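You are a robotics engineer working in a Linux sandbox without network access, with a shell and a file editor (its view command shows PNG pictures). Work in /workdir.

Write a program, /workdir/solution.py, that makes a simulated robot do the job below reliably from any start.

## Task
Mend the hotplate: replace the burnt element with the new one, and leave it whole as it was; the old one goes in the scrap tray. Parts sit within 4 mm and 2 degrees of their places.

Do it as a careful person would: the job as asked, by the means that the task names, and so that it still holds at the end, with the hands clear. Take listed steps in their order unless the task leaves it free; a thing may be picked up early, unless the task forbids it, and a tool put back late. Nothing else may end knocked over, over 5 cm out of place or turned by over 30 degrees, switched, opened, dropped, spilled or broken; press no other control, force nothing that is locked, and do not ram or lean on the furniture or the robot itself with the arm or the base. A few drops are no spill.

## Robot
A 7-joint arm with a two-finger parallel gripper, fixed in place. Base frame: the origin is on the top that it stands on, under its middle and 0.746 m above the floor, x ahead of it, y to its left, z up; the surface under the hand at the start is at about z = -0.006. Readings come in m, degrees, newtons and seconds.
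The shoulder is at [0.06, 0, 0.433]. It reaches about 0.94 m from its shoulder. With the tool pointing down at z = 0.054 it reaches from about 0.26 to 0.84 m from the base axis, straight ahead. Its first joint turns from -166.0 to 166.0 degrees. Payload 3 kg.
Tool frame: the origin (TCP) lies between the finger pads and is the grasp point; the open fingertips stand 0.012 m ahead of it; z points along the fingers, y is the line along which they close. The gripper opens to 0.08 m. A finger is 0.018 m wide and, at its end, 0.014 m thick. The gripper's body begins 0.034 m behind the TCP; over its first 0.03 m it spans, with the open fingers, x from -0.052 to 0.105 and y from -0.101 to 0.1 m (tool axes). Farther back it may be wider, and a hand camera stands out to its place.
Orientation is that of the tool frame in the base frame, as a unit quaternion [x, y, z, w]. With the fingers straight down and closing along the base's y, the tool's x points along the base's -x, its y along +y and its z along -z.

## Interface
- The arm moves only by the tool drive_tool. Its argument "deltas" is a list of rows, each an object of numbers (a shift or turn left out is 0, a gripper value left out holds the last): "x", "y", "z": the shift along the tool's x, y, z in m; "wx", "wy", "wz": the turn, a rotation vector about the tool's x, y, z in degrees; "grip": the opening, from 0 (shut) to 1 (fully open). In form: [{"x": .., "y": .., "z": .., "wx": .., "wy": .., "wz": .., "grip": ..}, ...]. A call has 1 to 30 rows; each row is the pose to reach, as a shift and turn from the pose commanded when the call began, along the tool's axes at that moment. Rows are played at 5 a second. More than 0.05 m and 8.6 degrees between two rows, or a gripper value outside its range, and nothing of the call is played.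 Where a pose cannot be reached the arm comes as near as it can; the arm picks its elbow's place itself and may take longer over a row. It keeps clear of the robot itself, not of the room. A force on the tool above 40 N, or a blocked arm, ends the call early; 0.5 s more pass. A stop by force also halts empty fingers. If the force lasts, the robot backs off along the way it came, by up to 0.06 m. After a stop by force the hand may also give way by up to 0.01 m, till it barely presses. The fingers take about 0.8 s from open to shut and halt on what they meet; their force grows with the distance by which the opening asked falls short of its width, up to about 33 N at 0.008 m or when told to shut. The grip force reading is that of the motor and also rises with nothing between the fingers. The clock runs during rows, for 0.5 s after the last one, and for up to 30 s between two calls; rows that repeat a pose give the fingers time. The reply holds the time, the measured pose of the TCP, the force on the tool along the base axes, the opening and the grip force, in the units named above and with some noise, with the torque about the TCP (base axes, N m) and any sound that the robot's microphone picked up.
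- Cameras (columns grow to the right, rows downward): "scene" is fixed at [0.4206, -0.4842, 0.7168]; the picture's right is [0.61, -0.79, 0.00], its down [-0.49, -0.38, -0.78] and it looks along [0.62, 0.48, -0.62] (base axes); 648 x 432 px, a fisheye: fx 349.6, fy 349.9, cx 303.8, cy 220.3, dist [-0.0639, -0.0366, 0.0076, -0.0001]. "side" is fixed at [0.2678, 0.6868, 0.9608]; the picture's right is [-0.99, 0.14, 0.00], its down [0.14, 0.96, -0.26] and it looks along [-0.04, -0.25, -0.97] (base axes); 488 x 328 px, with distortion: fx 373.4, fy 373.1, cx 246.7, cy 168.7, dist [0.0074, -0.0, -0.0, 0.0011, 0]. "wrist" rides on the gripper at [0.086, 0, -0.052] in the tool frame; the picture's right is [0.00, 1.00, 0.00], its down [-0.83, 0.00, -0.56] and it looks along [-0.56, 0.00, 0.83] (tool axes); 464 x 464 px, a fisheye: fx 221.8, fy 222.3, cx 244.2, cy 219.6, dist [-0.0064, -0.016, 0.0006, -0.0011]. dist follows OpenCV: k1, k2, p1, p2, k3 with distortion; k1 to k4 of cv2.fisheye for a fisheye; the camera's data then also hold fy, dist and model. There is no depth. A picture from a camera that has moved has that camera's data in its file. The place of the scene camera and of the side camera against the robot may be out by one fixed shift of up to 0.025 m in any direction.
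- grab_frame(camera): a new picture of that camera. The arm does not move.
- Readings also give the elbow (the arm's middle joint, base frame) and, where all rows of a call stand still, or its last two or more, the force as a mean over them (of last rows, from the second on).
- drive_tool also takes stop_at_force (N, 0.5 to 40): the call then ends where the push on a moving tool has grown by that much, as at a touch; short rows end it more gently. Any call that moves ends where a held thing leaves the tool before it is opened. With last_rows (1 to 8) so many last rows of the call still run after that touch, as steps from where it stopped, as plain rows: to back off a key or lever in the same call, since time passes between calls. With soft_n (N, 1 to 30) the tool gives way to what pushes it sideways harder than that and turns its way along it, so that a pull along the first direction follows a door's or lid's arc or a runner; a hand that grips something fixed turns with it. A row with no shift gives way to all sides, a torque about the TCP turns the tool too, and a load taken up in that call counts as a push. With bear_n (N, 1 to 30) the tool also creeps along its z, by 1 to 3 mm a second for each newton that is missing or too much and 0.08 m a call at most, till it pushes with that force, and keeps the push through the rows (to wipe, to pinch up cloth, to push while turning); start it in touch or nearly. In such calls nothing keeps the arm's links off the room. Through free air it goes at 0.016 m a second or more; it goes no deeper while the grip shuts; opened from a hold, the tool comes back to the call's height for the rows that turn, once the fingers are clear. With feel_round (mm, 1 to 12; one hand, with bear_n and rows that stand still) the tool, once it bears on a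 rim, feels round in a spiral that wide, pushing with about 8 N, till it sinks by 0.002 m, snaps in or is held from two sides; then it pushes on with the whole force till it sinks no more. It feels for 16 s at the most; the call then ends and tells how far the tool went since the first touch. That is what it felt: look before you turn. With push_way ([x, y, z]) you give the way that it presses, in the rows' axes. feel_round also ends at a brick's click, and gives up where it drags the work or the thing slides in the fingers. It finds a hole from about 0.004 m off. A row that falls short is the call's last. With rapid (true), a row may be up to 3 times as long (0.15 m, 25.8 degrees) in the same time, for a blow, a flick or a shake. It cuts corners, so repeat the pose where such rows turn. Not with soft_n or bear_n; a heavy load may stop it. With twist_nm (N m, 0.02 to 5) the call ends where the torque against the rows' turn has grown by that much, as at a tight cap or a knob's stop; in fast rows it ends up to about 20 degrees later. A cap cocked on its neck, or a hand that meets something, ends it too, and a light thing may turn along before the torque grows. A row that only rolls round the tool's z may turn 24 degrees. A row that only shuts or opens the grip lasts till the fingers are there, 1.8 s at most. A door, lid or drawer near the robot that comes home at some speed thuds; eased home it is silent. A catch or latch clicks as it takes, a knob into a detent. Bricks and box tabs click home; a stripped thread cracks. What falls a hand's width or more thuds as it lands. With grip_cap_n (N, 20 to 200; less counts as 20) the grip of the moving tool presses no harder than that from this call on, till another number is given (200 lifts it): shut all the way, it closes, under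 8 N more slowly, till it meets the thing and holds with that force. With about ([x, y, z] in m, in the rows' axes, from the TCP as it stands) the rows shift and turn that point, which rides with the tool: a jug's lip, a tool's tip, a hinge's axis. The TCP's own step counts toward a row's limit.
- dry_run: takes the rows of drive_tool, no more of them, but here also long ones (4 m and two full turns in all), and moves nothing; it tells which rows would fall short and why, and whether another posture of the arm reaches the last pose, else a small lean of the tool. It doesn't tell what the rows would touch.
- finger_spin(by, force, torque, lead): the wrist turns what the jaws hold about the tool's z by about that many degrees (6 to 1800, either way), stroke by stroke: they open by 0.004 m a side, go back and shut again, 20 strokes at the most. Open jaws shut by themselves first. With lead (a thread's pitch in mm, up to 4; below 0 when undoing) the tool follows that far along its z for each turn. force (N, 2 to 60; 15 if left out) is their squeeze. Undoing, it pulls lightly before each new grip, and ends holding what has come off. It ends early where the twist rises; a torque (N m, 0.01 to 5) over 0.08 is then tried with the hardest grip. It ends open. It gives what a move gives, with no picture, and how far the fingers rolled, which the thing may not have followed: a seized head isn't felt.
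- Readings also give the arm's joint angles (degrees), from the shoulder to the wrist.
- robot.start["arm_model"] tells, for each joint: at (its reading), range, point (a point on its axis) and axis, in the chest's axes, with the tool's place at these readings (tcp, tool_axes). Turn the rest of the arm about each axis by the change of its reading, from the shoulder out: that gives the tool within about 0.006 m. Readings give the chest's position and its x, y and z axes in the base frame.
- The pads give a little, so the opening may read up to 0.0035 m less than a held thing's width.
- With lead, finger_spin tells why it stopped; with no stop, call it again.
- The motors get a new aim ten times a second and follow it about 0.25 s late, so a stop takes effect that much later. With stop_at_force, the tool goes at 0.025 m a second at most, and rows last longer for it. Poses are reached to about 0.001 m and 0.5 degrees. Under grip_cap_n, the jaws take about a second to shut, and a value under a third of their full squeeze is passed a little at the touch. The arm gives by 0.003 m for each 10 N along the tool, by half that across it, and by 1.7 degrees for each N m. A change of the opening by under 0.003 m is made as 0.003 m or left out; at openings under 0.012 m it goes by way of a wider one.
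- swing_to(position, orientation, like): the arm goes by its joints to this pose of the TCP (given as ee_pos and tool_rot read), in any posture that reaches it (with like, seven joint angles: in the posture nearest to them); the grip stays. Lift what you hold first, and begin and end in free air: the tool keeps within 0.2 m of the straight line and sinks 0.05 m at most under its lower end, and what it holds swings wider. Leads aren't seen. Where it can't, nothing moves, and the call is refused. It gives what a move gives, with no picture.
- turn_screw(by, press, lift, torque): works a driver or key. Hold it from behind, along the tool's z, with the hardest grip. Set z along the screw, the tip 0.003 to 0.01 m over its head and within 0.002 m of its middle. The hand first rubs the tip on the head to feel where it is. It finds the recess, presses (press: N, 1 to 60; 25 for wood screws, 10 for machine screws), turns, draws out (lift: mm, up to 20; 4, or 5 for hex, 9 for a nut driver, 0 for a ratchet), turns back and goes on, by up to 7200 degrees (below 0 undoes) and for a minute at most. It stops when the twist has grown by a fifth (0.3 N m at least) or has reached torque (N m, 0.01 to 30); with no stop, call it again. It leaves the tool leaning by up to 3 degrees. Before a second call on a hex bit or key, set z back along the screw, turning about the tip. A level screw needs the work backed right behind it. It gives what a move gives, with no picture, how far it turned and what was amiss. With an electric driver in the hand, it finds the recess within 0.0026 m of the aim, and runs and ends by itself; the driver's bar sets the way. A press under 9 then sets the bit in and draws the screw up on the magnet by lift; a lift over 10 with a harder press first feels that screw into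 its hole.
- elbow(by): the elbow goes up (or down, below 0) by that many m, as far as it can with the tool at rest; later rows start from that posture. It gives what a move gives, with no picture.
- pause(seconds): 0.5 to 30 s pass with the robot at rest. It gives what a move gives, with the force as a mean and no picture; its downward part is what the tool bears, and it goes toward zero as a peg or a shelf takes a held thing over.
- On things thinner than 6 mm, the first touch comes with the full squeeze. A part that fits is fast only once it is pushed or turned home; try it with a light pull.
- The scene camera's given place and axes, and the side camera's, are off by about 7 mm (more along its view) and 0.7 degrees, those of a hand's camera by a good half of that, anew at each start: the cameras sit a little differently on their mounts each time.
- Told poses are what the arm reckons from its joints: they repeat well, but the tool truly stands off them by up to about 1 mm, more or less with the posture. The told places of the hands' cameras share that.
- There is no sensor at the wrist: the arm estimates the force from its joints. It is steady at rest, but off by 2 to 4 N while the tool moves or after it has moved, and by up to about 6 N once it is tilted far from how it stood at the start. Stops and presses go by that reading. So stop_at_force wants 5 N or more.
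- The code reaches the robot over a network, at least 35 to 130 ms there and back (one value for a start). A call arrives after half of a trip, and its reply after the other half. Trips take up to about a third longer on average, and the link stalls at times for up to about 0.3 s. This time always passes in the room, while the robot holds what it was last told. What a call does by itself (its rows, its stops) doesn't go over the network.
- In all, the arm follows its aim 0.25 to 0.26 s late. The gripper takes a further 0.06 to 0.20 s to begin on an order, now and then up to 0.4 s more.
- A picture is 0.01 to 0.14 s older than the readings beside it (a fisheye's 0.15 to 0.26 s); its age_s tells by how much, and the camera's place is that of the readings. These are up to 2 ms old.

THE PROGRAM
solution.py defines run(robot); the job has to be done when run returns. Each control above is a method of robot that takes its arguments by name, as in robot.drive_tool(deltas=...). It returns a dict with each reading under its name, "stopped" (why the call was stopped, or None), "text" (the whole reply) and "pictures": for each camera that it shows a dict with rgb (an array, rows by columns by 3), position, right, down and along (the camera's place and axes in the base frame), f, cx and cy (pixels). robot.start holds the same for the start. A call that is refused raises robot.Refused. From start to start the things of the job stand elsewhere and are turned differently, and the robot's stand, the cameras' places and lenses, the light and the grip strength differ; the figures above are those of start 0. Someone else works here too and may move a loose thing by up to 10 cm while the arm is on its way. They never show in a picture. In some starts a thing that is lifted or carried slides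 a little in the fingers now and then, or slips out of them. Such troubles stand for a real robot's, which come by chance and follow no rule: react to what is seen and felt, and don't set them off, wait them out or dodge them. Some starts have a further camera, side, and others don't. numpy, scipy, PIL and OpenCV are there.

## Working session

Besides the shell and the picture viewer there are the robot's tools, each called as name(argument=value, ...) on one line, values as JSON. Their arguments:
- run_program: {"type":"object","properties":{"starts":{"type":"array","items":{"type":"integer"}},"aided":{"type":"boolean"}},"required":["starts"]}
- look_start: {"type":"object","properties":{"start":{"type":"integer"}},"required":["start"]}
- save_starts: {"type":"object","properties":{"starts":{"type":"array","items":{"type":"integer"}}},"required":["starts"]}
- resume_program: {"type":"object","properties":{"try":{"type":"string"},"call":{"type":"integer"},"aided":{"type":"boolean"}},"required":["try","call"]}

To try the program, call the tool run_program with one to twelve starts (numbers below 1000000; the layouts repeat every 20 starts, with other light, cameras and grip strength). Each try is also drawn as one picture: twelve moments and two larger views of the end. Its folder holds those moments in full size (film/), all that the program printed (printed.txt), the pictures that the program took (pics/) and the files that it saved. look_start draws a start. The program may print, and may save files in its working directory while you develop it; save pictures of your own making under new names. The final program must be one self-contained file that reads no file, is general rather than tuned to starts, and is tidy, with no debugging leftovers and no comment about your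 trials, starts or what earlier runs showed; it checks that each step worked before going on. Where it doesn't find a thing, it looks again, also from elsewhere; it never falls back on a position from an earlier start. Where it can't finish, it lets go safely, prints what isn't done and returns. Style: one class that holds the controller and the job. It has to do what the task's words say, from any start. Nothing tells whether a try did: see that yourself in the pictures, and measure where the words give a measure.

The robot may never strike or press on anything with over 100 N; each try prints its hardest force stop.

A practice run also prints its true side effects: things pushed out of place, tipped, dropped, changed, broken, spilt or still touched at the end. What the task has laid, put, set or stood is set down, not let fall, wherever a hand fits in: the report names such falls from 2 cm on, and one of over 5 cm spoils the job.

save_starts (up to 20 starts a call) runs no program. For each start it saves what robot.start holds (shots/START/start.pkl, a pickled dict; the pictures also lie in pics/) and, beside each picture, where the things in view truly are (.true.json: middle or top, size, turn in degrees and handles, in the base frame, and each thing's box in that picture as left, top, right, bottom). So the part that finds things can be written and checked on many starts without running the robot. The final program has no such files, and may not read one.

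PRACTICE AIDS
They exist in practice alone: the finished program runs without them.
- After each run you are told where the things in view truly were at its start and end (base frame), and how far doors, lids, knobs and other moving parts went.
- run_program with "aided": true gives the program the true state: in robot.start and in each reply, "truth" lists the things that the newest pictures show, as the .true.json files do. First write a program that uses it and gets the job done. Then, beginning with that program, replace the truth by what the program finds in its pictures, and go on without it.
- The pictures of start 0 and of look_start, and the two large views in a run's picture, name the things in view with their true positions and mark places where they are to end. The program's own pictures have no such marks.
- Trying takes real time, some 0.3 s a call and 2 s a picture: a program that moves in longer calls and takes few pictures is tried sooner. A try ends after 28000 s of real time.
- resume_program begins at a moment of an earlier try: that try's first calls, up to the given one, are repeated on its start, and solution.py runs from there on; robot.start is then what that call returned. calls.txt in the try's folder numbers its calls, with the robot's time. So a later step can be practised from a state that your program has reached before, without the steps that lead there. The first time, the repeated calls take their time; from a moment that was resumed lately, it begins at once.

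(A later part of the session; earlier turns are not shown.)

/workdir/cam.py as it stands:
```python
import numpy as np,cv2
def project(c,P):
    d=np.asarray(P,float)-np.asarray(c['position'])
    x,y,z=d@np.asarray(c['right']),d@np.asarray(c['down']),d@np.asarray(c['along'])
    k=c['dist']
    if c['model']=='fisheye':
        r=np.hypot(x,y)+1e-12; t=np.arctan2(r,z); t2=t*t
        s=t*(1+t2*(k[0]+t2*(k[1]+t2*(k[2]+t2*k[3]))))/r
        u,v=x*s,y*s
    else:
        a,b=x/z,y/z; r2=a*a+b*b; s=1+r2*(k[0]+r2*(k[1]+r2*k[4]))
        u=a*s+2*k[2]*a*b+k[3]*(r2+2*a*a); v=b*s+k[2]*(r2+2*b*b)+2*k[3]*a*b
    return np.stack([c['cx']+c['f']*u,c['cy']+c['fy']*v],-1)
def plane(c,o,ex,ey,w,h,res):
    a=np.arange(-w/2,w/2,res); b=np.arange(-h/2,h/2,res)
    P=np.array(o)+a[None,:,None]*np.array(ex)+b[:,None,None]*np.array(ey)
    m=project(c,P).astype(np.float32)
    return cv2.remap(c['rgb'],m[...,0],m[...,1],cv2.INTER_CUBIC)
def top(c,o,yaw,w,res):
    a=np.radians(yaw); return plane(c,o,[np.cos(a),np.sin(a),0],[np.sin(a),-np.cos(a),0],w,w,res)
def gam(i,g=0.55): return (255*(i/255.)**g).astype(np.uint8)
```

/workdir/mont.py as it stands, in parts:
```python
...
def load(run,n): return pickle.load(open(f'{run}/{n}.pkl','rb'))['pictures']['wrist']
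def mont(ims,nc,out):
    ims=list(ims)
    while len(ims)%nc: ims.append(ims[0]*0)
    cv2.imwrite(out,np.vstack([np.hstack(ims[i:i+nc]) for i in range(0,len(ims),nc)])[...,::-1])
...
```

```bash
cd /workdir; f(){ sed -E 's/ err .* F / F /; s/ T \[[^]]*\]//; s/the force on the tool changed by as much.*got/touch/; s/(w [0-9.]+ [0-9.]+) \[.*/\1/' $1 | grep -vE '^cal|resync' | cut -c1-220; }; for s in 28 31 14 39; do echo == $s; f runs/010_start$s/log.txt | tail -11; done; echo == 37;  f runs/010_start37/log.txt | grep -vE 'STOP.*touch'; grep -E 'MOVED' runs/010*/log.txt | cut -c1-200; grep -h -A1 'HEARD snap' runs/010*/log.txt | grep push | f - ; grep -h gpush runs/010*/log.txt | f - | head -3; grep -h HEARD runs/010*/log.txt | sort | uniq -c
```

```text
== 28
push t 90.0 pos [0.2428, 0.457, 0.0866] F [-2.2, -5.5, 14.6] w 0.0252 37.8
    new element [0.244, 0.457, 0.076] -88.0 0 [0.062, 0.089] hand [0.2428 0.4572 0.0808] 12.0
MOVED 92.1 new element [0.244, 0.457, 0.081] -88.0 [0.244, 0.457, 0.076] -88.0 0 hand [0.2429, 0.4569, 0.0924]
    new element [0.244, 0.457, 0.076] -88.0 0 [0.062, 0.089] hand [0.2429 0.4567 0.1302] 12.0
    pan grid [-0.022, 0.448, 0.016] -88.0 0 [-0.006, 0.037] hand [-0.022  0.448  0.081] 92.0
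shut t 102.0 pos [-0.022, 0.4476, 0.0365] F [1.2, -0.7, 3.3] w 0.0288 37.7
STOP stopped in row 4: the held thing left the tool; the commanded pose is now the measured one
x t 103.3 pos [-0.0216, 0.4481, 0.0995] F [0.0, 0.3, 1.0] w 0.0 29.4
    pan grid [-0.023, 0.451, 0.016] -88.0 0 [-0.006, 0.037] hand [-0.0216  0.4481  0.1595] 92.0
    new element [0.244, 0.457, 0.076] -88.0 0 [0.062, 0.089] hand [-0.0216  0.4481  0.1595] 92.0
    burnt element [0.228, 0.691, 0.021] -88.0 0 [0.007, 0.034] hand [-0.0216  0.4481  0.1595] 92.0
== 31
shut t 68.2 pos [0.3411, -0.043, 0.0304] F [0.4, -0.7, -0.9] w 0.0252 42.9
    new element [0.341, -0.043, 0.019] -123.0 0 [0.005, 0.033] hand [ 0.341  -0.043   0.0305] 47.0
up t 69.9 pos [0.3412, -0.0435, 0.1182] F [0.7, -0.9, -3.4] w 0.0252 41.5
    new element [0.341, -0.043, 0.107] -123.0 0 [0.093, 0.12] hand [ 0.341 -0.043  0.118] 47.0
MOVED 71.7 new element [0.341, -0.043, 0.107] -123.0 [0.403, 0.015, 0.019] -129.0 0 hand [0.4405, 0.048, 0.1176]
HEARD thud
STOP stopped in row 5: the held thing left the tool; the commanded pose is now the measured one
x t 71.7 pos [0.4405, 0.048, 0.1176] F [-0.2, 0.8, -0.5] w 0.0 28.4
    pan grid [0.349, 0.323, 0.018] -136.0 0 [-0.004, 0.039] hand [0.4405 0.048  0.1776] 34.0
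    new element [0.403, 0.015, 0.019] -129.0 0 [0.005, 0.032] hand [0.4405 0.048  0.1776] 34.0
    burnt element [0.695, 0.303, 0.023] -136.0 0 [0.009, 0.036] hand [0.4405 0.048  0.1776] 34.0
== 14
shut t 21.7 pos [0.5359, 0.1766, 0.1008] F [-1.8, -0.7, 0.4] w 0.029 37.7
up t 22.9 pos [0.5356, 0.1766, 0.129] F [-0.7, -1.2, -7.0] w 0.029 37.6
    pan grid [0.536, 0.177, 0.108] -13.0 0 [0.087, 0.13] hand [0.5356 0.1766 0.129 ] 77.0
over t 26.5 pos [0.4771, -0.0825, 0.0466] F [-1.0, -2.1, -4.9] w 0.029 37.8
    pan grid [0.477, -0.082, 0.026] -13.0 0 [0.005, 0.048] hand [ 0.4771 -0.0825  0.0466] 77.0
STOP stopped in row 9: the force on the tool passed its limit at 40 N (the readings are from after the stop); the commanded pose is now the measured one
x t 28.8 pos [0.4763, -0.0819, 0.0339] F [-1.2, -0.2, -6.6] w 0.029 37.7
MOVED 31.0 pan grid [0.476, -0.081, 0.073] -13.0 [0.475, -0.083, 0.013] -13.0 0 hand [0.4763, -0.0819, 0.0939]
    pan grid [0.475, -0.083, 0.013] -13.0 0 [-0.008, 0.035] hand [ 0.4763 -0.0819  0.0939] 77.0
    new element [0.77, 0.062, 0.014] -105.0 0 [0.001, 0.028] hand [ 0.4763 -0.0819  0.0939] 77.0
    burnt element [0.536, 0.176, 0.072] -13.0 0 [0.059, 0.086] hand [ 0.4763 -0.0819  0.0939] 77.0
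== 39
    new element [0.283, 0.027, 0.022] -48.0 0 [0.009, 0.036] hand [0.447  0.1562 0.2161] 58.0
n t 66.8 pos [0.2835, 0.0276, 0.0669] F [1.0, 0.3, -0.7] w 0.08 0.0
    new element [0.283, 0.027, 0.022] -48.0 0 [0.009, 0.036] hand [0.2835 0.0276 0.0669] 72.0
clear 0.02914899322357435 65.09644608027497 -24.081644501456392
shut t 71.1 pos [0.2831, 0.0265, 0.0347] F [0.7, -0.5, 0.1] w 0.0251 34.1
    new element [0.283, 0.026, 0.022] -48.0 0 [0.009, 0.036] hand [0.283  0.027  0.0345] 72.0
STOP stopped in row 5: the held thing left the tool; the commanded pose is now the measured one
x t 72.9 pos [0.2828, 0.0263, 0.122] F [-0.4, 0.4, -0.6] w 0.0 24.9
    pan grid [0.254, 0.349, 0.021] -122.0 0 [0.0, 0.043] hand [0.2828 0.0263 0.182 ] 72.0
    new element [0.282, 0.025, 0.022] -46.0 0 [0.009, 0.036] hand [0.2828 0.0263 0.182 ] 72.0
    burnt element [0.561, 0.361, 0.026] -122.0 0 [0.013, 0.04] hand [0.2828 0.0263 0.182 ] 72.0
== 37
shut t 20.9 pos [0.4317, -0.2422, 0.1061] F [0.1, -1.8, -0.1] w 0.0288 44.8
up t 22.1 pos [0.4318, -0.2425, 0.1344] F [0.8, -1.5, -7.1] w 0.0288 44.8
    pan grid [0.432, -0.242, 0.111] 174.0 0 [0.09, 0.133] hand [ 0.432 -0.243  0.134] -6.0
MOVED 24.6 burnt element [0.432, -0.243, 0.078] 174.0 [0.433, -0.238, 0.078] 174.0 0 hand [0.4603, 0.0209, 0.1345]
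HEARD pop
over t 25.7 pos [0.46, 0.0205, 0.0518] F [0.5, -0.2, -5.0] w 0.0288 45.3
    pan grid [0.46, 0.021, 0.029] 174.0 1 [0.006, 0.051] hand [0.4597 0.0205 0.052 ] -6.0
set t 27.7 pos [0.4592, 0.0209, 0.0428] F [1.1, -0.8, -4.3] w 0.0288 45.3
    pan grid [0.46, 0.021, 0.019] 174.0 0 [-0.003, 0.04] hand [0.4597 0.0205 0.104 ] -6.0
shut t 40.8 pos [0.4326, -0.2402, 0.0888] F [0.9, 5.7, 1.0] w 0.0252 45.3
up t 42.5 pos [0.4321, -0.2435, 0.1189] F [1.7, -1.1, -4.9] w 0.0252 45.7
    burnt element [0.432, -0.243, 0.108] 174.0 0 [0.094, 0.121] hand [ 0.432 -0.243  0.119] -6.0
over t 45.6 pos [0.6661, -0.2585, 0.0699] F [0.1, -1.0, -2.8] w 0.0252 44.5
    burnt element [0.666, -0.258, 0.059] 174.0 0 [0.045, 0.072] hand [ 0.6661 -0.2585  0.0699] -6.0
set t 49.0 pos [0.6667, -0.2574, 0.0346] F [0.9, -0.7, -2.2] w 0.0252 45.1
    burnt element [0.667, -0.258, 0.024] 174.0 0 [0.01, 0.037] hand [ 0.667 -0.258  0.144] -6.0
    new element [0.18, -0.271, 0.02] -125.0 0 [0.006, 0.033] hand [ 0.433  -0.2438  0.2139] -6.0
n t 59.6 pos [0.1806, -0.2713, 0.0637] F [-0.2, -0.6, 0.2] w 0.0801 0.0
    new element [0.18, -0.271, 0.02] -125.0 0 [0.006, 0.033] hand [ 0.1806 -0.2713  0.0637] 35.0
clear 0.023564988331223873 101.11602523391731 7.153605866780559
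shut t 63.8 pos [0.1802, -0.271, 0.0311] F [-0.1, -0.1, 1.2] w 0.0252 45.5
    new element [0.18, -0.271, 0.02] -125.0 0 [0.006, 0.033] hand [ 0.18   -0.271   0.0315] 35.0
up t 65.4 pos [0.1806, -0.2708, 0.1193] F [-0.2, -0.4, -5.4] w 0.0249 45.5
    new element [0.181, -0.271, 0.107] -122.0 0 [0.093, 0.12] hand [ 0.1806 -0.2708  0.1193] 35.0
over t 68.8 pos [0.432, -0.2426, 0.1067] F [-0.2, -0.8, -1.7] w 0.0249 45.1
    new element [0.432, -0.243, 0.094] 177.0 0 [0.08, 0.108] hand [ 0.432 -0.243  0.107] -26.0
ins t 70.9 pos [0.432, -0.2428, 0.1005] F [0.2, -1.1, -2.2] w 0.0249 45.1
    new element [0.432, -0.243, 0.088] 178.0 3 [0.071, 0.105] hand [ 0.432  -0.2428  0.1005] -26.0
push t 72.3 pos [0.4323, -0.2428, 0.1004] F [-0.1, -1.7, -1.1] w 0.0249 44.9
push t 73.7 pos [0.4325, -0.2429, 0.1001] F [-1.0, -0.3, 4.2] w 0.0249 44.3
push t 75.0 pos [0.4328, -0.2429, 0.1001] F [1.5, 0.5, 6.4] w 0.0249 45.4
push t 76.4 pos [0.433, -0.2429, 0.0999] F [0.0, 1.2, 9.4] w 0.0249 45.2
push t 77.8 pos [0.433, -0.2429, 0.0999] F [-0.8, 1.5, 12.0] w 0.0249 45.7
push t 79.1 pos [0.434, -0.2431, 0.0986] F [1.2, 3.2, 14.5] w 0.0249 44.3
push t 80.5 pos [0.434, -0.2431, 0.0985] F [0.7, 2.5, 16.6] w 0.0249 44.9
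push t 81.8 pos [0.4341, -0.243, 0.0984] F [-1.1, 3.4, 21.9] w 0.0249 45.1
    new element [0.433, -0.243, 0.086] 179.0 8 [0.063, 0.11] hand [ 0.432  -0.2428  0.0885] -26.0
    new element [0.434, -0.242, 0.086] 179.0 8 [0.063, 0.109] hand [ 0.432 -0.243  0.134] -26.0
    pan grid [0.46, 0.021, 0.019] 174.0 0 [-0.003, 0.04] hand [0.4604 0.0205 0.0844] -6.0
shut t 92.7 pos [0.4609, 0.0211, 0.0383] F [0.3, -0.9, -1.2] w 0.0291 44.8
up t 94.5 pos [0.4596, 0.0208, 0.1439] F [0.2, -0.9, -7.7] w 0.0288 45.3
over t 97.8 pos [0.4316, -0.2428, 0.1244] F [0.3, -0.5, -5.7] w 0.0288 44.5
    pan grid [0.432, -0.243, 0.105] 174.0 0 [0.084, 0.127] hand [ 0.432 -0.243  0.124] -6.0
STOP stopped in row 9: the force on the tool passed its limit at 40 N (the readings are from after the stop); the commanded pose is now the measured one
x t 100.1 pos [0.4318, -0.2429, 0.1105] F [-0.4, -1.3, -5.3] w 0.0288 45.2
MOVED 102.3 pan grid [0.432, -0.243, 0.148] 174.0 [0.43, -0.241, 0.091] 173.0 4 hand [0.4318, -0.2428, 0.1705]
    pan grid [0.43, -0.241, 0.091] 173.0 4 [0.064, 0.118] hand [ 0.4318 -0.2429  0.1705] -6.0
    new element [0.433, -0.242, 0.086] 179.0 8 [0.063, 0.109] hand [ 0.4318 -0.2429  0.1705] -6.0
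    burnt element [0.667, -0.258, 0.024] 174.0 0 [0.01, 0.037] hand [ 0.4318 -0.2429  0.1705] -6.0
runs/010_start14/log.txt:MOVED 31.0 pan grid [0.476, -0.081, 0.073] -13.0 [0.475, -0.083, 0.013] -13.0 0 hand [0.4763, -0.0819, 0.0939]
runs/010_start24/log.txt:MOVED 89.3 new element [0.547, 0.101, 0.08] -137.0 [0.547, 0.102, 0.075] -137.0 0 hand [0.5465, 0.1022, 0.0926]
runs/010_start28/log.txt:MOVED 92.1 new element [0.244, 0.457, 0.081] -88.0 [0.244, 0.457, 0.076] -88.0 0 hand [0.2429, 0.4569, 0.0924]
runs/010_start31/log.txt:MOVED 71.7 new element [0.341, -0.043, 0.107] -123.0 [0.403, 0.015, 0.019] -129.0 0 hand [0.4405, 0.048, 0.1176]
runs/010_start37/log.txt:MOVED 24.6 burnt element [0.432, -0.243, 0.078] 174.0 [0.433, -0.238, 0.078] 174.0 0 hand [0.4603, 0.0209, 0.1345]
runs/010_start37/log.txt:MOVED 102.3 pan grid [0.432, -0.243, 0.148] 174.0 [0.43, -0.241, 0.091] 173.0 4 hand [0.4318, -0.2428, 0.1705]
push t 94.2 pos [0.3827, 0.3318, 0.0917] F [-4.2, -6.5, 22.4] w 0.025 37.1
push t 88.2 pos [0.3824, -0.3644, 0.0824] F [-5.3, 6.2, 23.2] w 0.0251 32.8
push t 94.9 pos [0.5018, 0.0833, 0.0894] F [-9.4, 1.5, 22.7] w 0.0251 37.3
push t 87.2 pos [0.4532, 0.1674, 0.0994] F [-7.3, 0.7, 22.2] w 0.0246 35.9
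push t 85.8 pos [0.3633, -0.3425, 0.0896] F [-4.3, 9.6, 25.6] w 0.025 35.3
push t 84.0 pos [0.4794, 0.1599, 0.085] F [-5.6, -4.0, 22.3] w 0.0252 30.9
gpush t 118.5 pos [0.3825, 0.3323, 0.1076] F [-3.8, -3.0, 16.7] w 0.0288 37.3
gpush t 109.0 pos [0.5479, 0.1029, 0.1019] F [-2.3, -1.8, 14.1] w 0.0289 36.3
gpush t 110.6 pos [0.3829, -0.3644, 0.0986] F [-3.0, 3.9, 13.9] w 0.0289 32.6
     11 HEARD pop
      6 HEARD snap
      1 HEARD thud
```

```bash
cd /workdir; grep -h "new element" runs/010_start27/log.txt | cut -c1-120; cat > col.py <<'E'
from cam import *; from mont import *; import glob,os
ims=[]
for r,n in [('004_start0','o'),('004_start1','n4'),('004_start15','n6'),('010_start27','n0'),('010_start37','n6'),('004_start13','n0'),('010_start31','x1'),('010_start28','g0')]:
    c=load('runs/'+r,n); f=cv2.GaussianBlur(c['rgb'].astype(np.float32),(0,0),1.)[:380]; L=f.mean(2)
    l=np.log(f+6); gr=l[...,1]-l[...,0]; rb=l[...,0]-l[...,2]
    m=L>np.percentile(L,70); print(r,n,np.median(gr[m]).round(2),np.median(rb[m]).round(2),np.percentile(L,[50,70,90]).round())
    g=lambda a: cv2.applyColorMap(np.clip(a*255,0,255).astype(np.uint8),cv2.COLORMAP_TURBO)[...,::-1]
    ims+=[c['rgb'][:380],g((rb+.1)/.9)]
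mont([cv2.resize(i,None,fx=.8,fy=.8,interpolation=cv2.INTER_AREA) for i in ims],4,'pics/m.png')
E
python3 col.py
```

```text
    new element [0.252, 0.259, 0.022] 179.0 0 [0.009, 0.036] hand [0.4528 0.1671 0.2177] 51.0
    new element [0.252, 0.259, 0.022] 179.0 0 [0.009, 0.036] hand [0.252 0.259 0.067] -11.0
    new element [0.252, 0.259, 0.022] 179.0 0 [0.009, 0.036] hand [0.252  0.259  0.0345] -11.0
    new element [0.251, 0.26, 0.11] 179.0 0 [0.096, 0.124] hand [0.2514 0.2599 0.1223] -11.0
    new element [0.452, 0.167, 0.091] -175.0 0 [0.077, 0.105] hand [0.4518 0.1672 0.1101] -4.0
    new element [0.453, 0.167, 0.082] -175.0 0 [0.068, 0.095] hand [0.4526 0.1671 0.1006] -4.0
    new element [0.453, 0.167, 0.08] -175.0 0 [0.067, 0.094] hand [0.4526 0.1671 0.0901] -4.0
    new element [0.453, 0.167, 0.08] -175.0 0 [0.067, 0.094] hand [0.4523 0.1671 0.1368] -4.0
    new element [0.453, 0.167, 0.08] -175.0 0 [0.067, 0.094] hand [0.4524 0.1668 0.1667] 96.0
004_start0 o -0.04 0.17 [ 89. 109. 146.]
004_start1 n4 -0.03 0.09 [ 95. 119. 149.]
004_start15 n6 -0.04 0.17 [124. 152. 187.]
010_start27 n0 -0.08 0.22 [ 67.  97. 119.]
010_start37 n6 -0.06 0.17 [ 97. 125. 162.]
004_start13 n0 -0.09 0.23 [ 71. 110. 135.]
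010_start31 x1 -0.09 0.19 [ 98. 114. 151.]
010_start28 g0 -0.11 0.26 [ 94. 130. 173.]
```

View /workdir/pics/m.png

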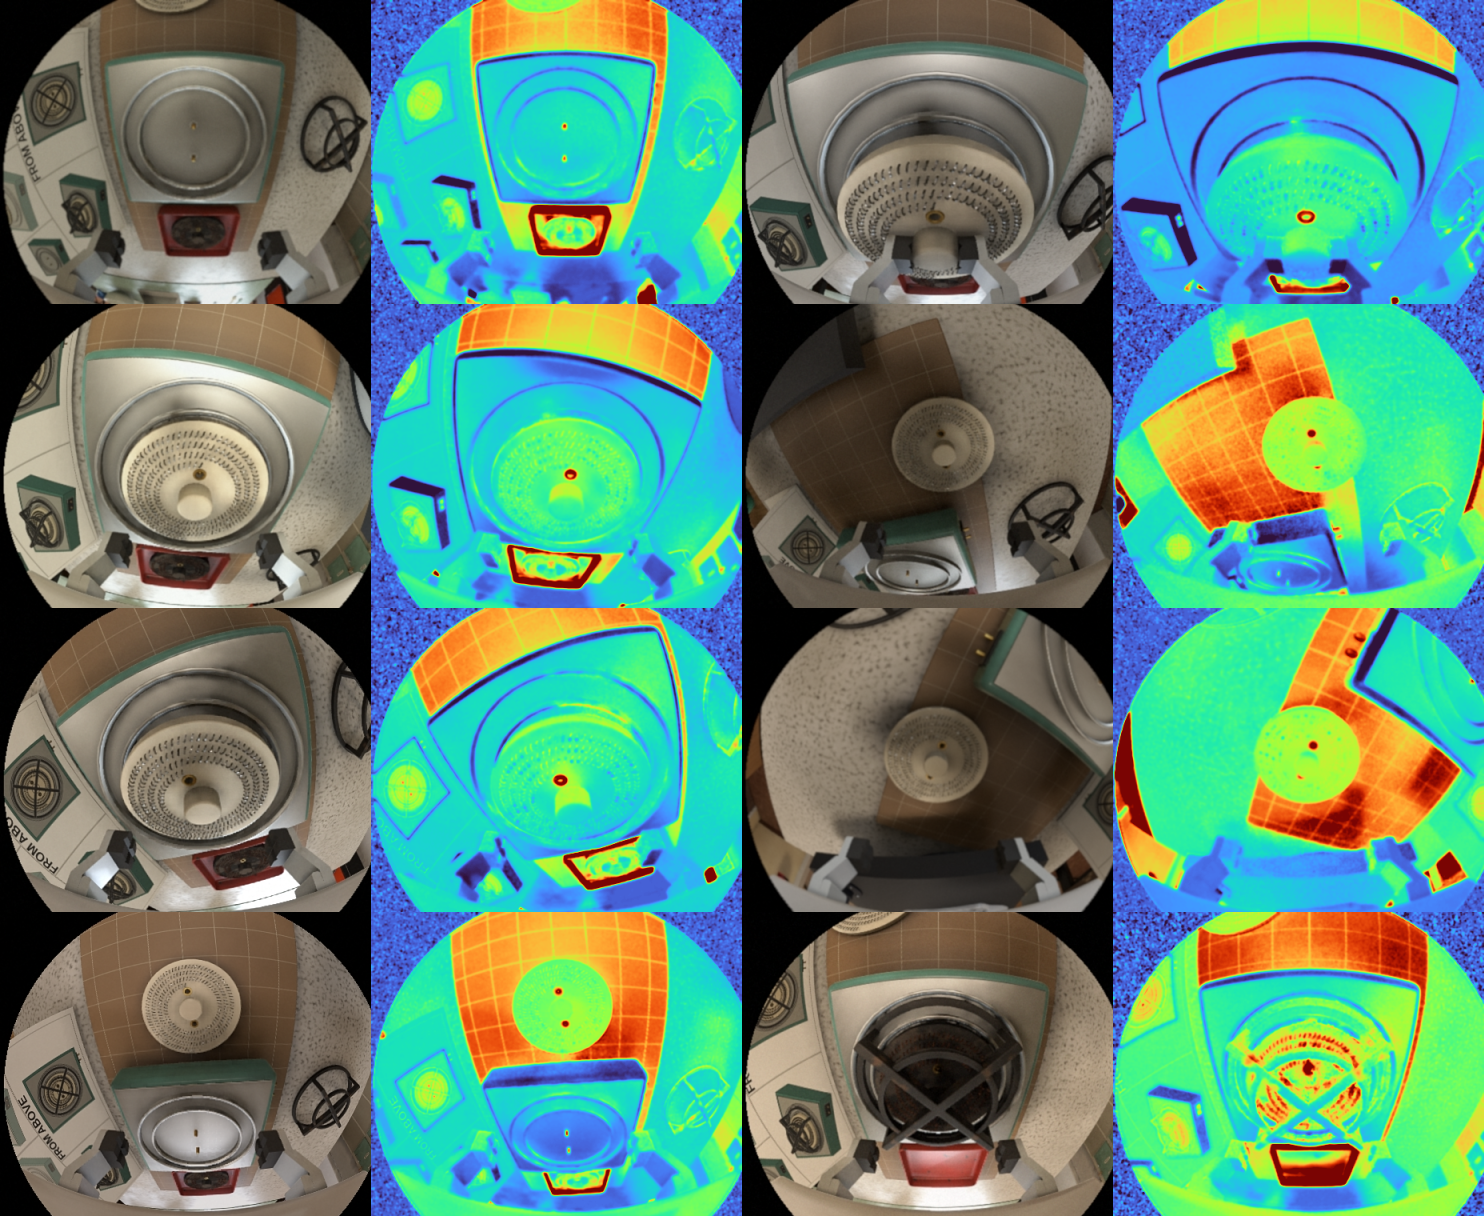

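```bash
cd /workdir; cat > vision.py <<'E'
"""Mend the hotplate: grid off, burnt element into the scrap tray, new element in, grid back on.

Things are found in the wrist camera's pictures by fitting models of their edges. A pose is a 4 x 4
matrix in the base frame; lengths are in m, angles in degrees, forces in N.
"""
from types import SimpleNamespace as Record

import cv2
import numpy as np
from scipy.spatial.transform import Rotation

UP = np.array([0.0, 0.0, 1.0])

# Measures of the parts. A part's origin is the middle of its foot. The case's origin is the middle
# of its steel top, with x along the pins and away from the tray, and y toward the leaflet.
CASE_HALF, CASE_HEIGHT, STEEL_HALF, RING_TOP = 0.105, 0.058, 0.101, 0.011
TRAY_HALF, TRAY_HEIGHT, TRAY_FLOOR = 0.08, 0.028, 0.004
BOARD_HALF, BOARD_HEIGHT = (0.34, 0.145), 0.009
DISC_RADIUS, DISC_TOP, KNOB_RADIUS, KNOB_TOP = 0.06, 0.012, 0.013, 0.027
SOCKET_OFFSET, SOCKET_RADIUS, SOCKET_TOP = 0.022, 0.005, 0.0125
GRID_RADIUS, GRID_TOP, BAR_HALF, BAR_FOOT = 0.081, 0.043, 0.003, 0.031
FOOT_RING, UPPER_RING = (0.075, 0.081, 0.0, 0.006), (0.047, 0.052, 0.036, 0.042)


# ---------------------------------------------------------------- geometry

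def turn(axis, degrees):
    return Rotation.from_euler(axis, degrees, degrees=True).as_matrix()


def wrap(angle, period=360.0):
    return (angle + period / 2) % period - period / 2


def make_pose(place, axes=np.eye(3)):
    """One pose, or a stack of poses from a stack of places."""
    pose = np.zeros(np.shape(place)[:-1] + (4, 4))
    pose[..., :3, :3], pose[..., :3, 3], pose[..., 3, 3] = axes, place, 1.0
    return pose


def transform(pose, points):
    """Points given in a pose's frame, in the frame that the pose is given in."""
    points = np.asarray(points, float)
    if pose.ndim == 2:
        return points @ pose[:3, :3].T + pose[:3, 3]
    return points @ pose[:, :3, :3].transpose(0, 2, 1) + pose[:, None, :3, 3]


def nudged(pose, step):
    """The pose shifted by step[:3] and turned about its origin by the rotation vector step[3:]."""
    axes = Rotation.from_rotvec(step[..., 3:], degrees=True).as_matrix() @ pose[..., :3, :3]
    return make_pose(pose[..., :3, 3] + step[..., :3], axes)


def offset(pose, origin):
    """The step that nudges origin to pose."""
    spin = Rotation.from_matrix(pose[:3, :3] @ origin[:3, :3].T).as_rotvec(degrees=True)
    return np.r_[pose[:3, 3] - origin[:3, 3], spin]


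def yaw_of(pose):
    return np.degrees(np.arctan2(pose[1, 0] - pose[0, 1], pose[0, 0] + pose[1, 1]))


def tilt_of(pose):
    return np.degrees(np.arccos(np.clip(pose[2, 2], -1, 1)))


def spun(pose, degrees):
    """The pose turned about its own z."""
    return pose @ make_pose(np.zeros(3), turn('z', degrees))


def compass(count):
    """Level unit vectors, evenly spread."""
    angles = (np.arange(count) + 0.5) * 2 * np.pi / count
    return np.c_[np.cos(angles), np.sin(angles), np.zeros(count)]


def ramp(value, zero, one):
    return np.clip((value - zero) / (one - zero), 0, 1)


# ---------------------------------------------------------------- models of the things

# What changes across an edge, going outward: one signed mix of red, green and blue, or two mixes
# that count whatever their sign.
BRIGHTER = np.array([[0.33, 0.34, 0.33]])
GREENER = np.array([[-2.0, 1.5, 0.5]])
BLUER = np.array([[-0.4, 0.0, 1.4]])
DIFFERENT = np.array([[0.5, 0.5, 0.5], [2.5, 0.0, -2.5]])


def edge(points, side, face, always=False):
    """Rows of edge samples: place, direction, the normals of the two faces that meet there, and
    whether the edge also shows where it is no part of the outline."""
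    side, face = (np.broadcast_to(normal, points.shape) for normal in (side, face))
    return np.c_[points, np.cross(side, face), side, face, np.full(len(points), always)]


def circle(radius, height, count, face=UP, inward=False, always=False, middle=0.0):
    out = compass(count)
    return edge(out * radius + [middle, 0, height], -out if inward else out, face, always)


def fourfold(rows, start=0):
    """Points or edge samples, repeated at quarter turns."""
    copies = []
    for angle in range(start, start + 360, 90):
        copy = np.array(rows, float)
        for column in range(0, copy.shape[1] - 2, 3):
            copy[:, column:column + 3] = copy[:, column:column + 3] @ turn('z', angle).T
        copies.append(copy)
    return np.vstack(copies)


def square(half, height, count, always=False):
    points = np.linspace([half, -0.88 * half, height], [half, 0.88 * half, height], count)
    return fourfold(edge(points, [1, 0, 0], UP, always))


def case_model():
    return Record(colour='green', period=90, knob=False, edges=[(square(STEEL_HALF, 0, 30, True), GREENER)],
                  inside=square(CASE_HALF - 0.001, -0.001, 7)[:, :3], outside=square(0.091, 0, 7)[:, :3])


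def tray_model():
    foot = square(TRAY_HALF - 0.002, 0, 15) * np.r_[np.ones(11), -1, 1]
    return Record(colour='red', period=90, knob=False,
                  edges=[(np.vstack([square(TRAY_HALF, TRAY_HEIGHT - 0.001, 15), foot]), GREENER / 3)],
                  inside=square(0.07, 0.02, 7)[:, :3], outside=square(0.095, 0.02, 7)[:, :3])


def element_model(burnt):
    rims = [circle(DISC_RADIUS, DISC_TOP, 90, always=not burnt), circle(DISC_RADIUS, 0, 60, -UP)]
    if burnt:
        edges = [(np.vstack(rims), BRIGHTER)]
    else:
        sockets = [circle(SOCKET_RADIUS, SOCKET_TOP, 20, always=True, middle=x)
                   for x in (-SOCKET_OFFSET, SOCKET_OFFSET)]
        edges = [(np.vstack([rims[0], circle(KNOB_RADIUS, KNOB_TOP, 24, always=True)]), DIFFERENT),
                 (np.vstack(sockets), BLUER)]
    ring = compass(20)
    return Record(colour='dark' if burnt else 'cream', period=0, knob=True, edges=edges,
                  inside=np.vstack([ring * 0.054, ring[::2] * 0.034]) + UP * DISC_TOP,
                  outside=np.vstack([ring, ring[::2]]) * 0.069 + UP * 0.008)


def grid_model():
    rims = [circle(radius, height, count, face, inward)
            for (inner, outer, foot, top), count in ((FOOT_RING, 56), (UPPER_RING, 32))
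            for radius, inward in ((inner, True), (outer, False)) for height, face in ((foot, -UP), (top, UP))]
    rims = np.vstack(rims)
    rims = rims[abs(abs(rims[:, 0]) - abs(rims[:, 1])) > 0.012]
    bars = [edge(np.linspace([0.014, y * BAR_HALF, z], [far, y * BAR_HALF, z], 14), [0, y, 0], face)
            for y in (-1, 1) for z, face, far in ((GRID_TOP, UP, 0.078), (BAR_FOOT, -UP, 0.07))]
    legs = [edge(np.linspace([GRID_RADIUS, y * BAR_HALF, 0.012], [GRID_RADIUS, y * BAR_HALF, 0.04], 5),
                 [0, y, 0], [1, 0, 0]) for y in (-1, 1)]
    spoke = np.linspace([0.025, 0, 0.039], [0.076, 0, 0.039], 4)
    beside = np.array([0, 0.012, 0])
    ring = compass(16)
    return Record(colour='dark', period=90, knob=False,
                  edges=[(np.vstack([rims, fourfold(np.vstack(bars + legs), 45)]), BRIGHTER)],
                  inside=np.vstack([fourfold(np.vstack([spoke, spoke]), 45)] + 2 * [ring * 0.078 + UP * 0.004]),
                  outside=np.vstack([fourfold(np.vstack([spoke + beside, spoke - beside]), 45),
                                     ring * 0.094 + UP * 0.004, ring * 0.067 + UP * 0.004]))


MODELS = {'case': case_model(), 'tray': tray_model(), 'grid': grid_model(),
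          'burnt element': element_model(True), 'new element': element_model(False)}


# ---------------------------------------------------------------- pictures

def pixels(lens, points):
    """Columns and rows of points given in the camera's frame."""
    x, y, z = points[..., 0], points[..., 1], points[..., 2]
    k = np.r_[lens.get('dist', []), np.zeros(5)]
    if lens.get('model') == 'fisheye':
        across = np.sqrt(x * x + y * y) + 1e-9
        angle = np.minimum(np.arctan2(across, z), 1.4)
        a2 = angle * angle
        scale = angle * (1 + a2 * (k[0] + a2 * (k[1] + a2 * (k[2] + a2 * k[3])))) / across
        u, v = x * scale, y * scale
    else:
        z = np.maximum(z, 0.6 * np.hypot(x, y) + 1e-9)
        x, y = x / z, y / z
        r2 = x * x + y * y
        scale = 1 + r2 * (k[0] + r2 * (k[1] + r2 * k[4]))
        u = x * scale + 2 * k[2] * x * y + k[3] * (r2 + 2 * x * x)
        v = y * scale + 2 * k[3] * x * y + k[2] * (r2 + 2 * y * y)
    return np.stack([lens['cx'] + lens['f'] * u, lens['cy'] + lens.get('fy', lens['f']) * v], -1)


def project(view, points, camera=None):
    camera = view.camera if camera is None else camera
    return pixels(view.lens, (points - camera[:3, 3]) @ camera[:3, :3])


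def sample(image, at):
    """An image's values at a two-dimensional array of pixel places."""
    return cv2.remap(image, at.astype(np.float32), None, cv2.INTER_LINEAR)


def clear_sight(lens, camera_in_tool, width):
    """1 where the picture shows the room, 0 on the hand and outside the lens's circle."""
    rows, columns = lens['rgb'].shape[:2]
    mask = np.zeros((rows, columns), np.uint8)
    radius = max(rows, columns) * (0.475 if lens.get('model') == 'fisheye' else 1)
    cv2.circle(mask, (columns // 2, rows // 2), int(radius), 1, -1)
    solids = [[[x, side * (width / 2 + y), z] for x in (-0.012, 0.012)
               for y, z in ((-0.002, 0.014), (0.017, 0.014), (0.033, -0.03), (-0.002, -0.04), (0.033, -0.04))]
              for side in (-1, 1)]
    solids += [[[x, y + dy, -0.033] for x in (-0.3, 0.04) for dy in (0, 0.02)] + [[0, y, -0.2], [0, y + 0.02, -0.2]]
               for y in np.arange(-0.16, 0.15, 0.02)]
    for corners in solids:
        at = pixels(lens, transform(np.linalg.inv(camera_in_tool), corners))
        cv2.fillConvexPoly(mask, cv2.convexHull(at.round().astype(np.int32)), 0)
    return mask.astype(np.float32)


def make_view(picture, tool, width, mount):
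    """A white-balanced wrist picture with its camera's pose; mount corrects the pose as told."""
    axes = Rotation.from_matrix(np.c_[picture['right'], picture['down'], picture['along']]).as_matrix()
    told = make_pose(picture['position'], axes)
    clear = clear_sight(picture, np.linalg.inv(tool) @ told @ mount, width)
    rgb = picture['rgb'].astype(np.float32)
    shown = rgb[clear > 0]
    pale = shown[np.ptp(shown, axis=1) <= 0.35 * shown.max(1)]
    pale = pale if len(pale) > 1000 else shown
    white = np.median(pale[pale[:, 2] >= np.percentile(pale[:, 2], 50)], axis=0)
    return Record(lens=picture, told=told, camera=told @ mount, clear=clear, rgb=rgb / (white + 1), maps={})


def colour_map(view, colour, blur):
    """Three layers: how like the colour a pixel is, a tone whose step by 1 is a clear contrast, and clear sight."""
    if (colour, blur) not in view.maps:
        red, green, blue = cv2.split(np.log(cv2.GaussianBlur(view.rgb, (0, 0), 0.8) + 0.05))
        light, warm = (red + green + blue) / 3, red - blue
        if colour == 'green':
            like = tone = ramp(green - red, 0.04, 0.16) * ramp(light, -1.8, -1.4) * ramp(green - blue, -0.1, 0)
        elif colour == 'red':
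            like = tone = ramp(red - 2 * green + blue, 0.15, 0.45) * ramp(red - green, 0.2, 0.4)
        elif colour == 'dark':
            like, tone = ramp(light, -0.3, -0.8), -light / 0.6
        elif colour == 'brass':
            like = tone = ramp(warm - cv2.blur(warm, (25, 25)), 0, 0.5)
        else:
            like = ramp(warm, -0.04, 0.05) * ramp(warm, 0.38, 0.26) * ramp(light, -1.2, -0.8)
            tone = warm / 0.12
        layers = cv2.merge([like, tone])
        if colour in ('green', 'dark'):
            layers = cv2.dilate(layers, np.ones((2 * int(blur) + 1,) * 2))
        view.maps[colour, blur] = np.dstack([cv2.GaussianBlur(layers, (0, 0), blur), view.clear])
    return view.maps[colour, blur]


# ---------------------------------------------------------------- finding things

def likeness(model, poses, views, blur):
    """For each pose, 0 to 1: the thing's colour shows within its outline and stands out from what is round it."""
    scores = []
    for batch in np.array_split(poses, len(poses) // 4000 + 1):
        points = [transform(batch, probe) for probe in (model.inside, model.outside)]
        total, seen = 0.0, 0.0
        for view in views:
            inside, outside = (sample(colour_map(view, model.colour, blur), project(view, p)) for p in points)
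            step = inside[..., 1] - outside[..., 1]
            step = np.clip(abs(step) if model.colour == 'cream' else step, 0, 1)
            clear = inside[..., 2] * outside[..., 2]
            total, seen = total + (clear * inside[..., 0] * step).mean(1), seen + clear.mean(1)
        scores.append(total / np.maximum(seen + 0.1, 0.5))
    return np.concatenate(scores)


def lattice(model, middle, reach, heights, step=0.012):
    """Level poses that cover a round patch."""
    line = np.arange(-np.floor(reach / step), reach / step) * step
    places = np.array([[middle[0] + x, middle[1] + y, z] for x in line for y in line for z in heights
                       if x * x + y * y <= reach * reach])
    return np.concatenate([make_pose(places, turn('z', yaw)) for yaw in range(0, model.period or 1, 10)])


def best_apart(poses, scores, count, apart):
    """The best poses, no two of them nearer together than apart."""
    scores, chosen = scores.copy(), []
    while len(chosen) < count and scores.max() > 0:
        chosen.append(poses[scores.argmax()])
        scores[np.linalg.norm(poses[:, :3, 3] - chosen[-1][:3, 3], axis=1) < apart] = 0
    return chosen


def climb(model, pose, views, spread):
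    """Better a pose's likeness by ever smaller random steps."""
    random = np.random.default_rng(0)
    for scale, blur in ((1, 3), (0.7, 3), (0.5, 1.5), (0.35, 1.5), (0.2, 0.9), (0.12, 0.9)):
        steps = random.normal(size=(300, 6)) * spread * scale
        steps[0] = 0
        scores = likeness(model, nudged(pose, steps), views, blur)
        pose = nudged(pose, steps[np.argsort(-scores)[:8]].mean(0))
    return pose


def match_edges(model, pose, view, reach):
    """Seek each visible edge sample across its edge, up to reach pixels away. Gives rows of: the
    sample's place on the thing, the pixel found, the edge's normal in the picture, a weight."""
    eye = transform(np.linalg.inv(pose), view.camera[:3, 3])
    steps = np.arange(-reach - 1.5, reach + 1.6, 0.5)
    matches = [np.zeros((0, 8))]
    for rows, change in model.edges:
        sight = eye - rows[:, :3]
        side, face = ((sight * rows[:, c:c + 3]).sum(1) > 0 for c in (6, 9))
        visible = np.where(rows[:, 12] > 0, face, side != face)
        if model.knob:
            for height in (0.018, 0.023, KNOB_TOP - 0.0005):
                crossing = rows[:, :2] + sight[:, :2] * ((height - rows[:, 2]) / sight[:, 2])[:, None]
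                visible &= (rows[:, 2] > height) | (np.linalg.norm(crossing, axis=1) > KNOB_RADIUS + 0.0015)
        rows = rows[visible]
        if not len(rows):
            continue
        outward = rows[:, 6:9] + rows[:, 9:12] * (1 - rows[:, 12:])
        at, ahead, out = (project(view, transform(pose, rows[:, :3] + 1e-4 * way)) for way in (0, rows[:, 3:6], outward))
        along = (ahead - at) / (np.linalg.norm(ahead - at, axis=1, keepdims=True) + 1e-12)
        normal = along[:, ::-1] * [1, -1]
        normal *= np.sign((normal * (out - at)).sum(1))[:, None]
        line = at[:, None] + normal[:, None] * steps[:, None]
        profile = sum(sample(view.rgb, line + along[:, None] * shift) for shift in (-1.2, 0, 1.2)) / 3
        slope = (profile[:, 4:] - profile[:, :-4]) @ change.T
        slope = slope[..., 0] if len(change) == 1 else np.linalg.norm(slope, axis=2)
        slope /= profile.mean((1, 2))[:, None] + 0.1
        before, here, after = slope[:, :-2], slope[:, 1:-1], slope[:, 2:]
        peaks = np.where((here >= before) & (here > after), here, 0)
        pick = np.arange(len(rows)), (np.sqrt(peaks.clip(0)) * np.exp(-0.7 * (steps[3:-3] / reach) ** 2)).argmax(1)
        bend = np.minimum(before[pick] - 2 * here[pick] + after[pick], -1e-9)
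        shift = steps[3:-3][pick[1]] + np.clip(0.25 * (before[pick] - after[pick]) / bend, -0.5, 0.5)
        clear = sample(view.clear, line).min(1) > 0.9
        matches.append(np.c_[rows[:, :3], at + normal * shift[:, None], normal, ramp(peaks[pick], 0.03, 0.12)][clear])
    return np.vstack(matches)


def misses(matches, pose, view, camera=None):
    """By how many pixels the model's edges miss those found."""
    return ((project(view, transform(pose, matches[:, :3]), camera) - matches[:, 3:5]) * matches[:, 5:7]).sum(1)


def solve(errors, weights, values, spread, tolerance):
    """Robust least squares for values that are expected within spread of zero."""
    probes = np.diag(spread * 1e-3)
    start = errors(values)
    slopes = np.array([(errors(values + probe) - start) * 1e3 for probe in probes]).T
    change = np.zeros(len(values))
    for _ in range(6):
        trust = weights / (1 + ((start + slopes @ change) / tolerance) ** 2) ** 2 / tolerance ** 2
        change = -np.linalg.solve(slopes.T * trust @ slopes + np.eye(len(values)),
                                  slopes.T @ (trust * start) + values / spread)
    return values + change * spread


def support(model, pose, views):
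    """The share of the thing's visible edges that the pictures bear out."""
    matches = [match_edges(model, pose, view, 3) for view in views]
    hits = np.concatenate([m[:, 7] * ramp(abs(misses(m, pose, v)), 1.5, 0.5) for m, v in zip(matches, views)])
    return hits.sum() / max(len(hits), 40)


def fit(model, guess, views, spread, reaches=(7, 5, 3, 2, 2)):
    """The pose near guess whose edges lie best on those in the views."""
    step = np.zeros(6)
    for reach in reaches:
        matches = [match_edges(model, nudged(guess, step), view, reach) for view in views]

        def errors(values):
            pose = nudged(guess, values)
            return np.concatenate([misses(m, pose, v) for m, v in zip(matches, views)])

        step = solve(errors, np.vstack(matches)[:, 7], step, spread, reach / 2)
    return nudged(guess, step)


def fit_mount(cases, views):
    """How the camera sits on its mount, and the case's pose, from views of the case from several sides."""
    guess, values = cases[-1], np.zeros(12)
    spread = np.r_[0.02, 0.02, 0.02, 0.1, 0.1, 5, np.full(3, 0.002), np.full(3, 0.12)]
    matches = [match_edges(MODELS['case'], case, view, 2) for case, view in zip(cases, views)]

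    def errors(values):
        case, mount = nudged(guess, values[:6]), nudged(np.eye(4), values[6:])
        return np.concatenate([misses(m, case, v, v.told @ mount) for m, v in zip(matches, views)])

    for tolerance in (20, 4, 1.5, 1):
        values = solve(errors, np.vstack(matches)[:, 7], values, spread, tolerance)
    return nudged(np.eye(4), values[6:]), nudged(guess, values[:6])
E
cat > tv.py <<'E'
from vision import *
import pickle,glob,os,time
np.set_printoptions(precision=2,suppress=True,linewidth=200)
NOM=make_pose([0.086,0,-0.052],np.c_[[0,1,0],[-.8269,0,-.5623],[-.5623,0,.8269]])
LEVEL=np.array([.01,.01,.005,.05,.05,6]); FREE=np.array([.01,.01,.01,8,8,6])
def lv(run,n,mount=np.eye(4),w=.08):
    d=pickle.load(open(f'{run}/{n}.pkl','rb')); p=d['pictures']['wrist']
    told=make_pose(p['position'],np.c_[p['right'],p['down'],p['along']])
    v=make_view(p,told@np.linalg.inv(NOM),w,mount); v.T=d['T']; return v
NAMES={'case':'hotplate case','grid':'pan grid','tray':'scrap tray'}
def tp(T,k):
    t=T[NAMES.get(k,k)]; R=turn('z',t['yaw']); c=np.array(t['centre'])
    c=c+{'case':R@[0,.0055,.0235],'grid':-UP*.0215,'tray':-UP*.014}.get(k,-UP*.0135)
    return make_pose(c,R)
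def draw(v,items,sc=2):
    im=cv2.resize((255*np.clip(v.rgb/1.6,0,1)**.7*(.6+.4*v.clear[...,None])).astype(np.uint8),None,fx=sc,fy=sc,interpolation=cv2.INTER_CUBIC)
    for k,p in items:
        m=match_edges(MODELS[k],p,v,3); e=misses(m,p,v)
        for a,w,x in zip(project(v,transform(p,m[:,:3])),m[:,7],e):
            cv2.circle(im,tuple((((a+.5)*sc-.5)*16).round().astype(int).tolist()),20,(0,255,0) if w>.5 and abs(x)<1 else (255,0,0),-1,cv2.LINE_AA,4)
    return im
RUNS=sorted(glob.glob('runs/004*')+glob.glob('runs/010*'))
E
cat > t1.py <<'E'
from tv import *
M={}
for r in RUNS:
    vs=[lv(r,n) for n in ['c1','c2','c3','c4']]; t=tp(vs[-1].T,'case'); m=MODELS['case']
    t0=time.time(); cs=[]
    for v in vs:
        L=lattice(m,t[:3,3]+[.03,.02,0],.15,[.06]); p=best_apart(L,likeness(m,L,[v],3),1,.02)[0]
        cs.append(fit(m,climb(m,p,[v],LEVEL),[v],LEVEL))
    mount,c=fit_mount(cs,vs); M[r]=mount,c
    vs=[lv(r,n,mount) for n in ['c1','c2','c3','c4','g0','c0']]
    e=[np.std(misses(mm[mm[:,7]>.9],c,v)) for v in vs for mm in [match_edges(m,c,v,2)]]
    c2=fit(m,c,vs[4:5],LEVEL)
    print(r[5:],offset(mount,np.eye(4))*[1e3,1e3,1e3,1,1,1],'err',(c-t)[:3,3]*1e3,round(wrap(yaw_of(c)-yaw_of(t),90),2),'g0',(c2-c)[:3,3]*1e3,np.array([support(m,c,[v]) for v in vs]),np.array(e[:4]))
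pickle.dump(M,open('mounts.pkl','wb'))
E
python3 t1.py
```

```text
004_start0 [-0.01  0.   -0.    0.01  0.01  0.01] err [-0.8   4.77 -3.18] -0.43 g0 [ 3.9  -6.    1.47] [0.05 0.   0.01 0.66 0.06 0.08] [1.13  nan 0.36 0.27]
004_start1 [ 2.43 -1.88 -6.81 -0.03  0.09 -0.02] err [ 0.75 -0.31 -0.95] -0.45 g0 [-1.19  0.34  1.81] [0.76 0.99 0.59 0.76 0.25 0.36] [0.37 0.21 0.36 0.31]
004_start10 [-0.04  2.19 -6.1  -0.11 -0.1  -0.01] err [ 0.7   0.07 -3.78] 0.01 g0 [-0.41  0.49  1.57] [0.8  0.77 0.45 0.58 0.56 0.25] [0.5  0.28 0.64 0.61]
004_start13 [ 3.29 -2.98 -8.71 -0.05 -0.01 -0.05] err [-0.8  -0.97 -4.42] 0.1 g0 [0.97 0.05 1.15] [0.63 0.78 0.61 0.58 0.46 0.27] [0.45 0.18 0.33 0.23]
004_start14 [ 3.69  4.19 -6.12 -0.23  0.12 -0.03] err [ 0.3  -0.36 -1.86] -0.8 g0 [-1.14 -1.26  1.06] [0.75 0.92 0.73 0.81 0.29 0.15] [0.37 0.31 0.33 0.5 ]
004_start15 [ 2.01 -0.85 -8.99 -0.05  0.07 -0.03] err [-0.2  -0.11 -1.97] 0.07 g0 [-0.93 -0.79  0.72] [0.76 0.85 0.57 0.77 0.52 0.18] [0.27 0.19 0.46 0.4 ]
004_start2 [ 1.75 -0.74 -3.03 -0.03  0.05 -0.08] err [-1.75 -0.28 -6.39] 0.43 g0 [0.71 1.31 0.96] [0.58 0.97 0.58 0.8  0.4  0.34] [0.66 0.24 0.57 0.53]
004_start3 [ 1.32  5.17 -8.61 -0.18  0.01  0.02] err [ 0.21 -0.28 -0.77] -0.57 g0 [-1.29 -0.27  1.32] [0.76 0.87 0.51 0.75 0.37 0.21] [0.74 0.34 0.66 0.57]
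004_start7 [-1.59  2.4  -3.38 -0.17  0.01 -0.05] err [-0.25 -0.86 -1.83] -0.04 g0 [ 0.55 -0.58  1.76] [0.78 0.97 0.6  0.77 0.36 0.44] [0.49 0.32 0.37 0.19]
004_start9 [  3.14   4.51 -11.61  -0.29   0.18  -0.  ] err [ 0.4  -0.48 -1.21] -0.62 g0 [-0.87 -0.55  1.38] [0.74 0.84 0.57 0.81 0.38 0.16] [0.44 0.44 0.45 0.55]
010_start14 [ 3.47  4.51 -6.35 -0.21  0.16 -0.  ] err [ 0.58 -0.32 -1.25] -0.82 g0 [-0.42 -0.87  1.73] [0.73 0.98 0.68 0.82 0.27 0.16] [0.48 0.17 0.45 0.41]
010_start22 [ 1.25 -1.46 -5.85 -0.2   0.03 -0.06] err [-0.3  -0.18 -3.62] 0.55 g0 [ 0.07 -0.05  1.18] [0.51 0.94 0.57 0.81 0.69 0.32] [0.98 0.27 0.61 0.53]
010_start24 [ 1.06  2.45 -1.28 -0.03  0.06  0.01] err [-0.72  0.6  -2.61] 0.08 g0 [-0.84 -0.39  0.89] [0.77 0.88 0.45 0.73 0.5  0.22] [0.44 0.2  0.59 0.6 ]
010_start25 [ 0.95 -0.5  -8.19 -0.    0.1   0.02] err [-1.01  0.37 -2.1 ] -0.39 g0 [-0.58  0.54  1.49] [0.78 0.98 0.52 0.75 0.42 0.15] [0.33 0.22 0.52 0.42]
010_start26 [ 3.2   1.41 -5.17 -0.04  0.08  0.06] err [ 0.27  0.6  -2.11] 0.06 g0 [-0.96 -1.05  1.57] [0.76 0.77 0.52 0.68 0.29 0.23] [0.49 0.3  0.6  0.53]
010_start27 [ -5.92   4.28 -11.92  -0.18   0.01  -0.02] err [-0.37 -0.3  -3.09] -0.35 g0 [ 0.39 -0.94  1.37] [0.82 0.81 0.62 0.79 0.42 0.47] [0.47 0.46 0.44 0.29]
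010_start28 [  0.74  -2.72 -15.17  -0.01   0.05   0.05] err [-2.11 -0.32 -4.38] -0.29 g0 [ 0.86 -0.22  0.57] [0.58 0.94 0.44 0.69 0.62 0.32] [0.61 0.29 0.56 0.56]
010_start30 [-0.59  0.6  -5.67 -0.06  0.01  0.05] err [ 0.29 -0.2  -1.68] 0.1 g0 [-1.05  0.58  1.07] [0.78 0.92 0.63 0.77 0.42 0.37] [0.43 0.18 0.56 0.34]
010_start31 [ 4.18  7.74 -6.07 -0.15  0.05  0.08] err [ 0.44  0.99 -1.61] 0.14 g0 [-1.07 -0.65  1.43] [0.82 0.95 0.52 0.87 0.34 0.24] [0.47 0.28 0.66 0.39]
010_start36 [ 0.47  4.48 -7.93 -0.15  0.04  0.04] err [-0.63 -0.04 -1.63] -0.49 g0 [-0.62 -0.24  1.74] [0.78 0.83 0.53 0.74 0.42 0.18] [0.59 0.28 0.46 0.62]
010_start37 [-0.88  5.84 -4.18 -0.13  0.08  0.09] err [-0.38 -0.59 -2.37] 0.1 g0 [-0.77 -0.21  1.99] [0.84 0.97 0.5  0.67 0.32 0.27] [0.51 0.22 0.59 0.55]
010_start39 [ 5.23  6.18 -3.5  -0.13  0.16  0.03] err [ 0.01 -0.38 -1.46] -0.3 g0 [-0.8  -0.43  1.42] [0.76 0.82 0.48 0.72 0.39 0.21] [0.47 0.21 0.52 0.52]
numpy/_core/_methods.py:222: RuntimeWarning: Degrees of freedom <= 0 for slice
  ret = _var(a, axis=axis, dtype=dtype, out=out, ddof=ddof,
numpy/_core/_methods.py:180: RuntimeWarning: invalid value encountered in divide
  arrmean = um.true_divide(arrmean, div, out=arrmean,
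numpy/_core/_methods.py:214: RuntimeWarning: invalid value encountered in scalar divide
  ret = ret.dtype.type(ret / rcount)
```

```bash
cd /workdir; cat > t2.py <<'E'
from tv import *; from mont import mont
ims=[]
for r in ['runs/004_start0','runs/010_start28']:
    vs=[lv(r,n) for n in ['c1','c2','c3']]; t=tp(vs[-1].T,'case'); m=MODELS['case']
    for v in vs:
        L=lattice(m,t[:3,3]+[.03,.02,0],.15,[.06]); sc=likeness(m,L,[v],3); p=best_apart(L,sc,1,.02)[0]
        q=climb(m,p,[v],LEVEL); c=fit(m,q,[v],LEVEL); print(sc.max(),(p-t)[:3,3]*1e3,(q-t)[:3,3]*1e3,(c-t)[:3,3]*1e3,support(m,c,[v]))
        ims.append(draw(v,[('case',c)])[100:720,150:770])
mont(ims,3,'pics/m.png')
E
python3 t2.py
```

```text
0.26393786 [-6.  -4.  -1.5] [-1.59 -1.19  0.54] [ 0.22 -3.15 -2.44] 0.8032342854068333
0.34607258 [ 6.  -4.  -1.5] [ 2.46 -0.9  -2.29] [ 2.42 -1.18 -2.17] 0.9396509936525244
0.2348234 [ 6.   8.  -1.5] [ 2.97  1.47 -4.26] [ 2.78  2.67 -5.26] 0.7166015009208332
0.36426613 [ 6.   8.  -1.5] [6.51 9.74 2.1 ] [7.32 9.82 5.96] 0.4433893326194943
0.29093048 [ 6.   8.  -1.5] [ 6.76 10.23 -2.96] [ 4.74  7.82 -6.44] 0.7305576466818021
0.30767477 [-6.   8.  -1.5] [-8.53  8.88 -6.52] [ -8.16   9.95 -16.9 ] 0.6169030791330706
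```

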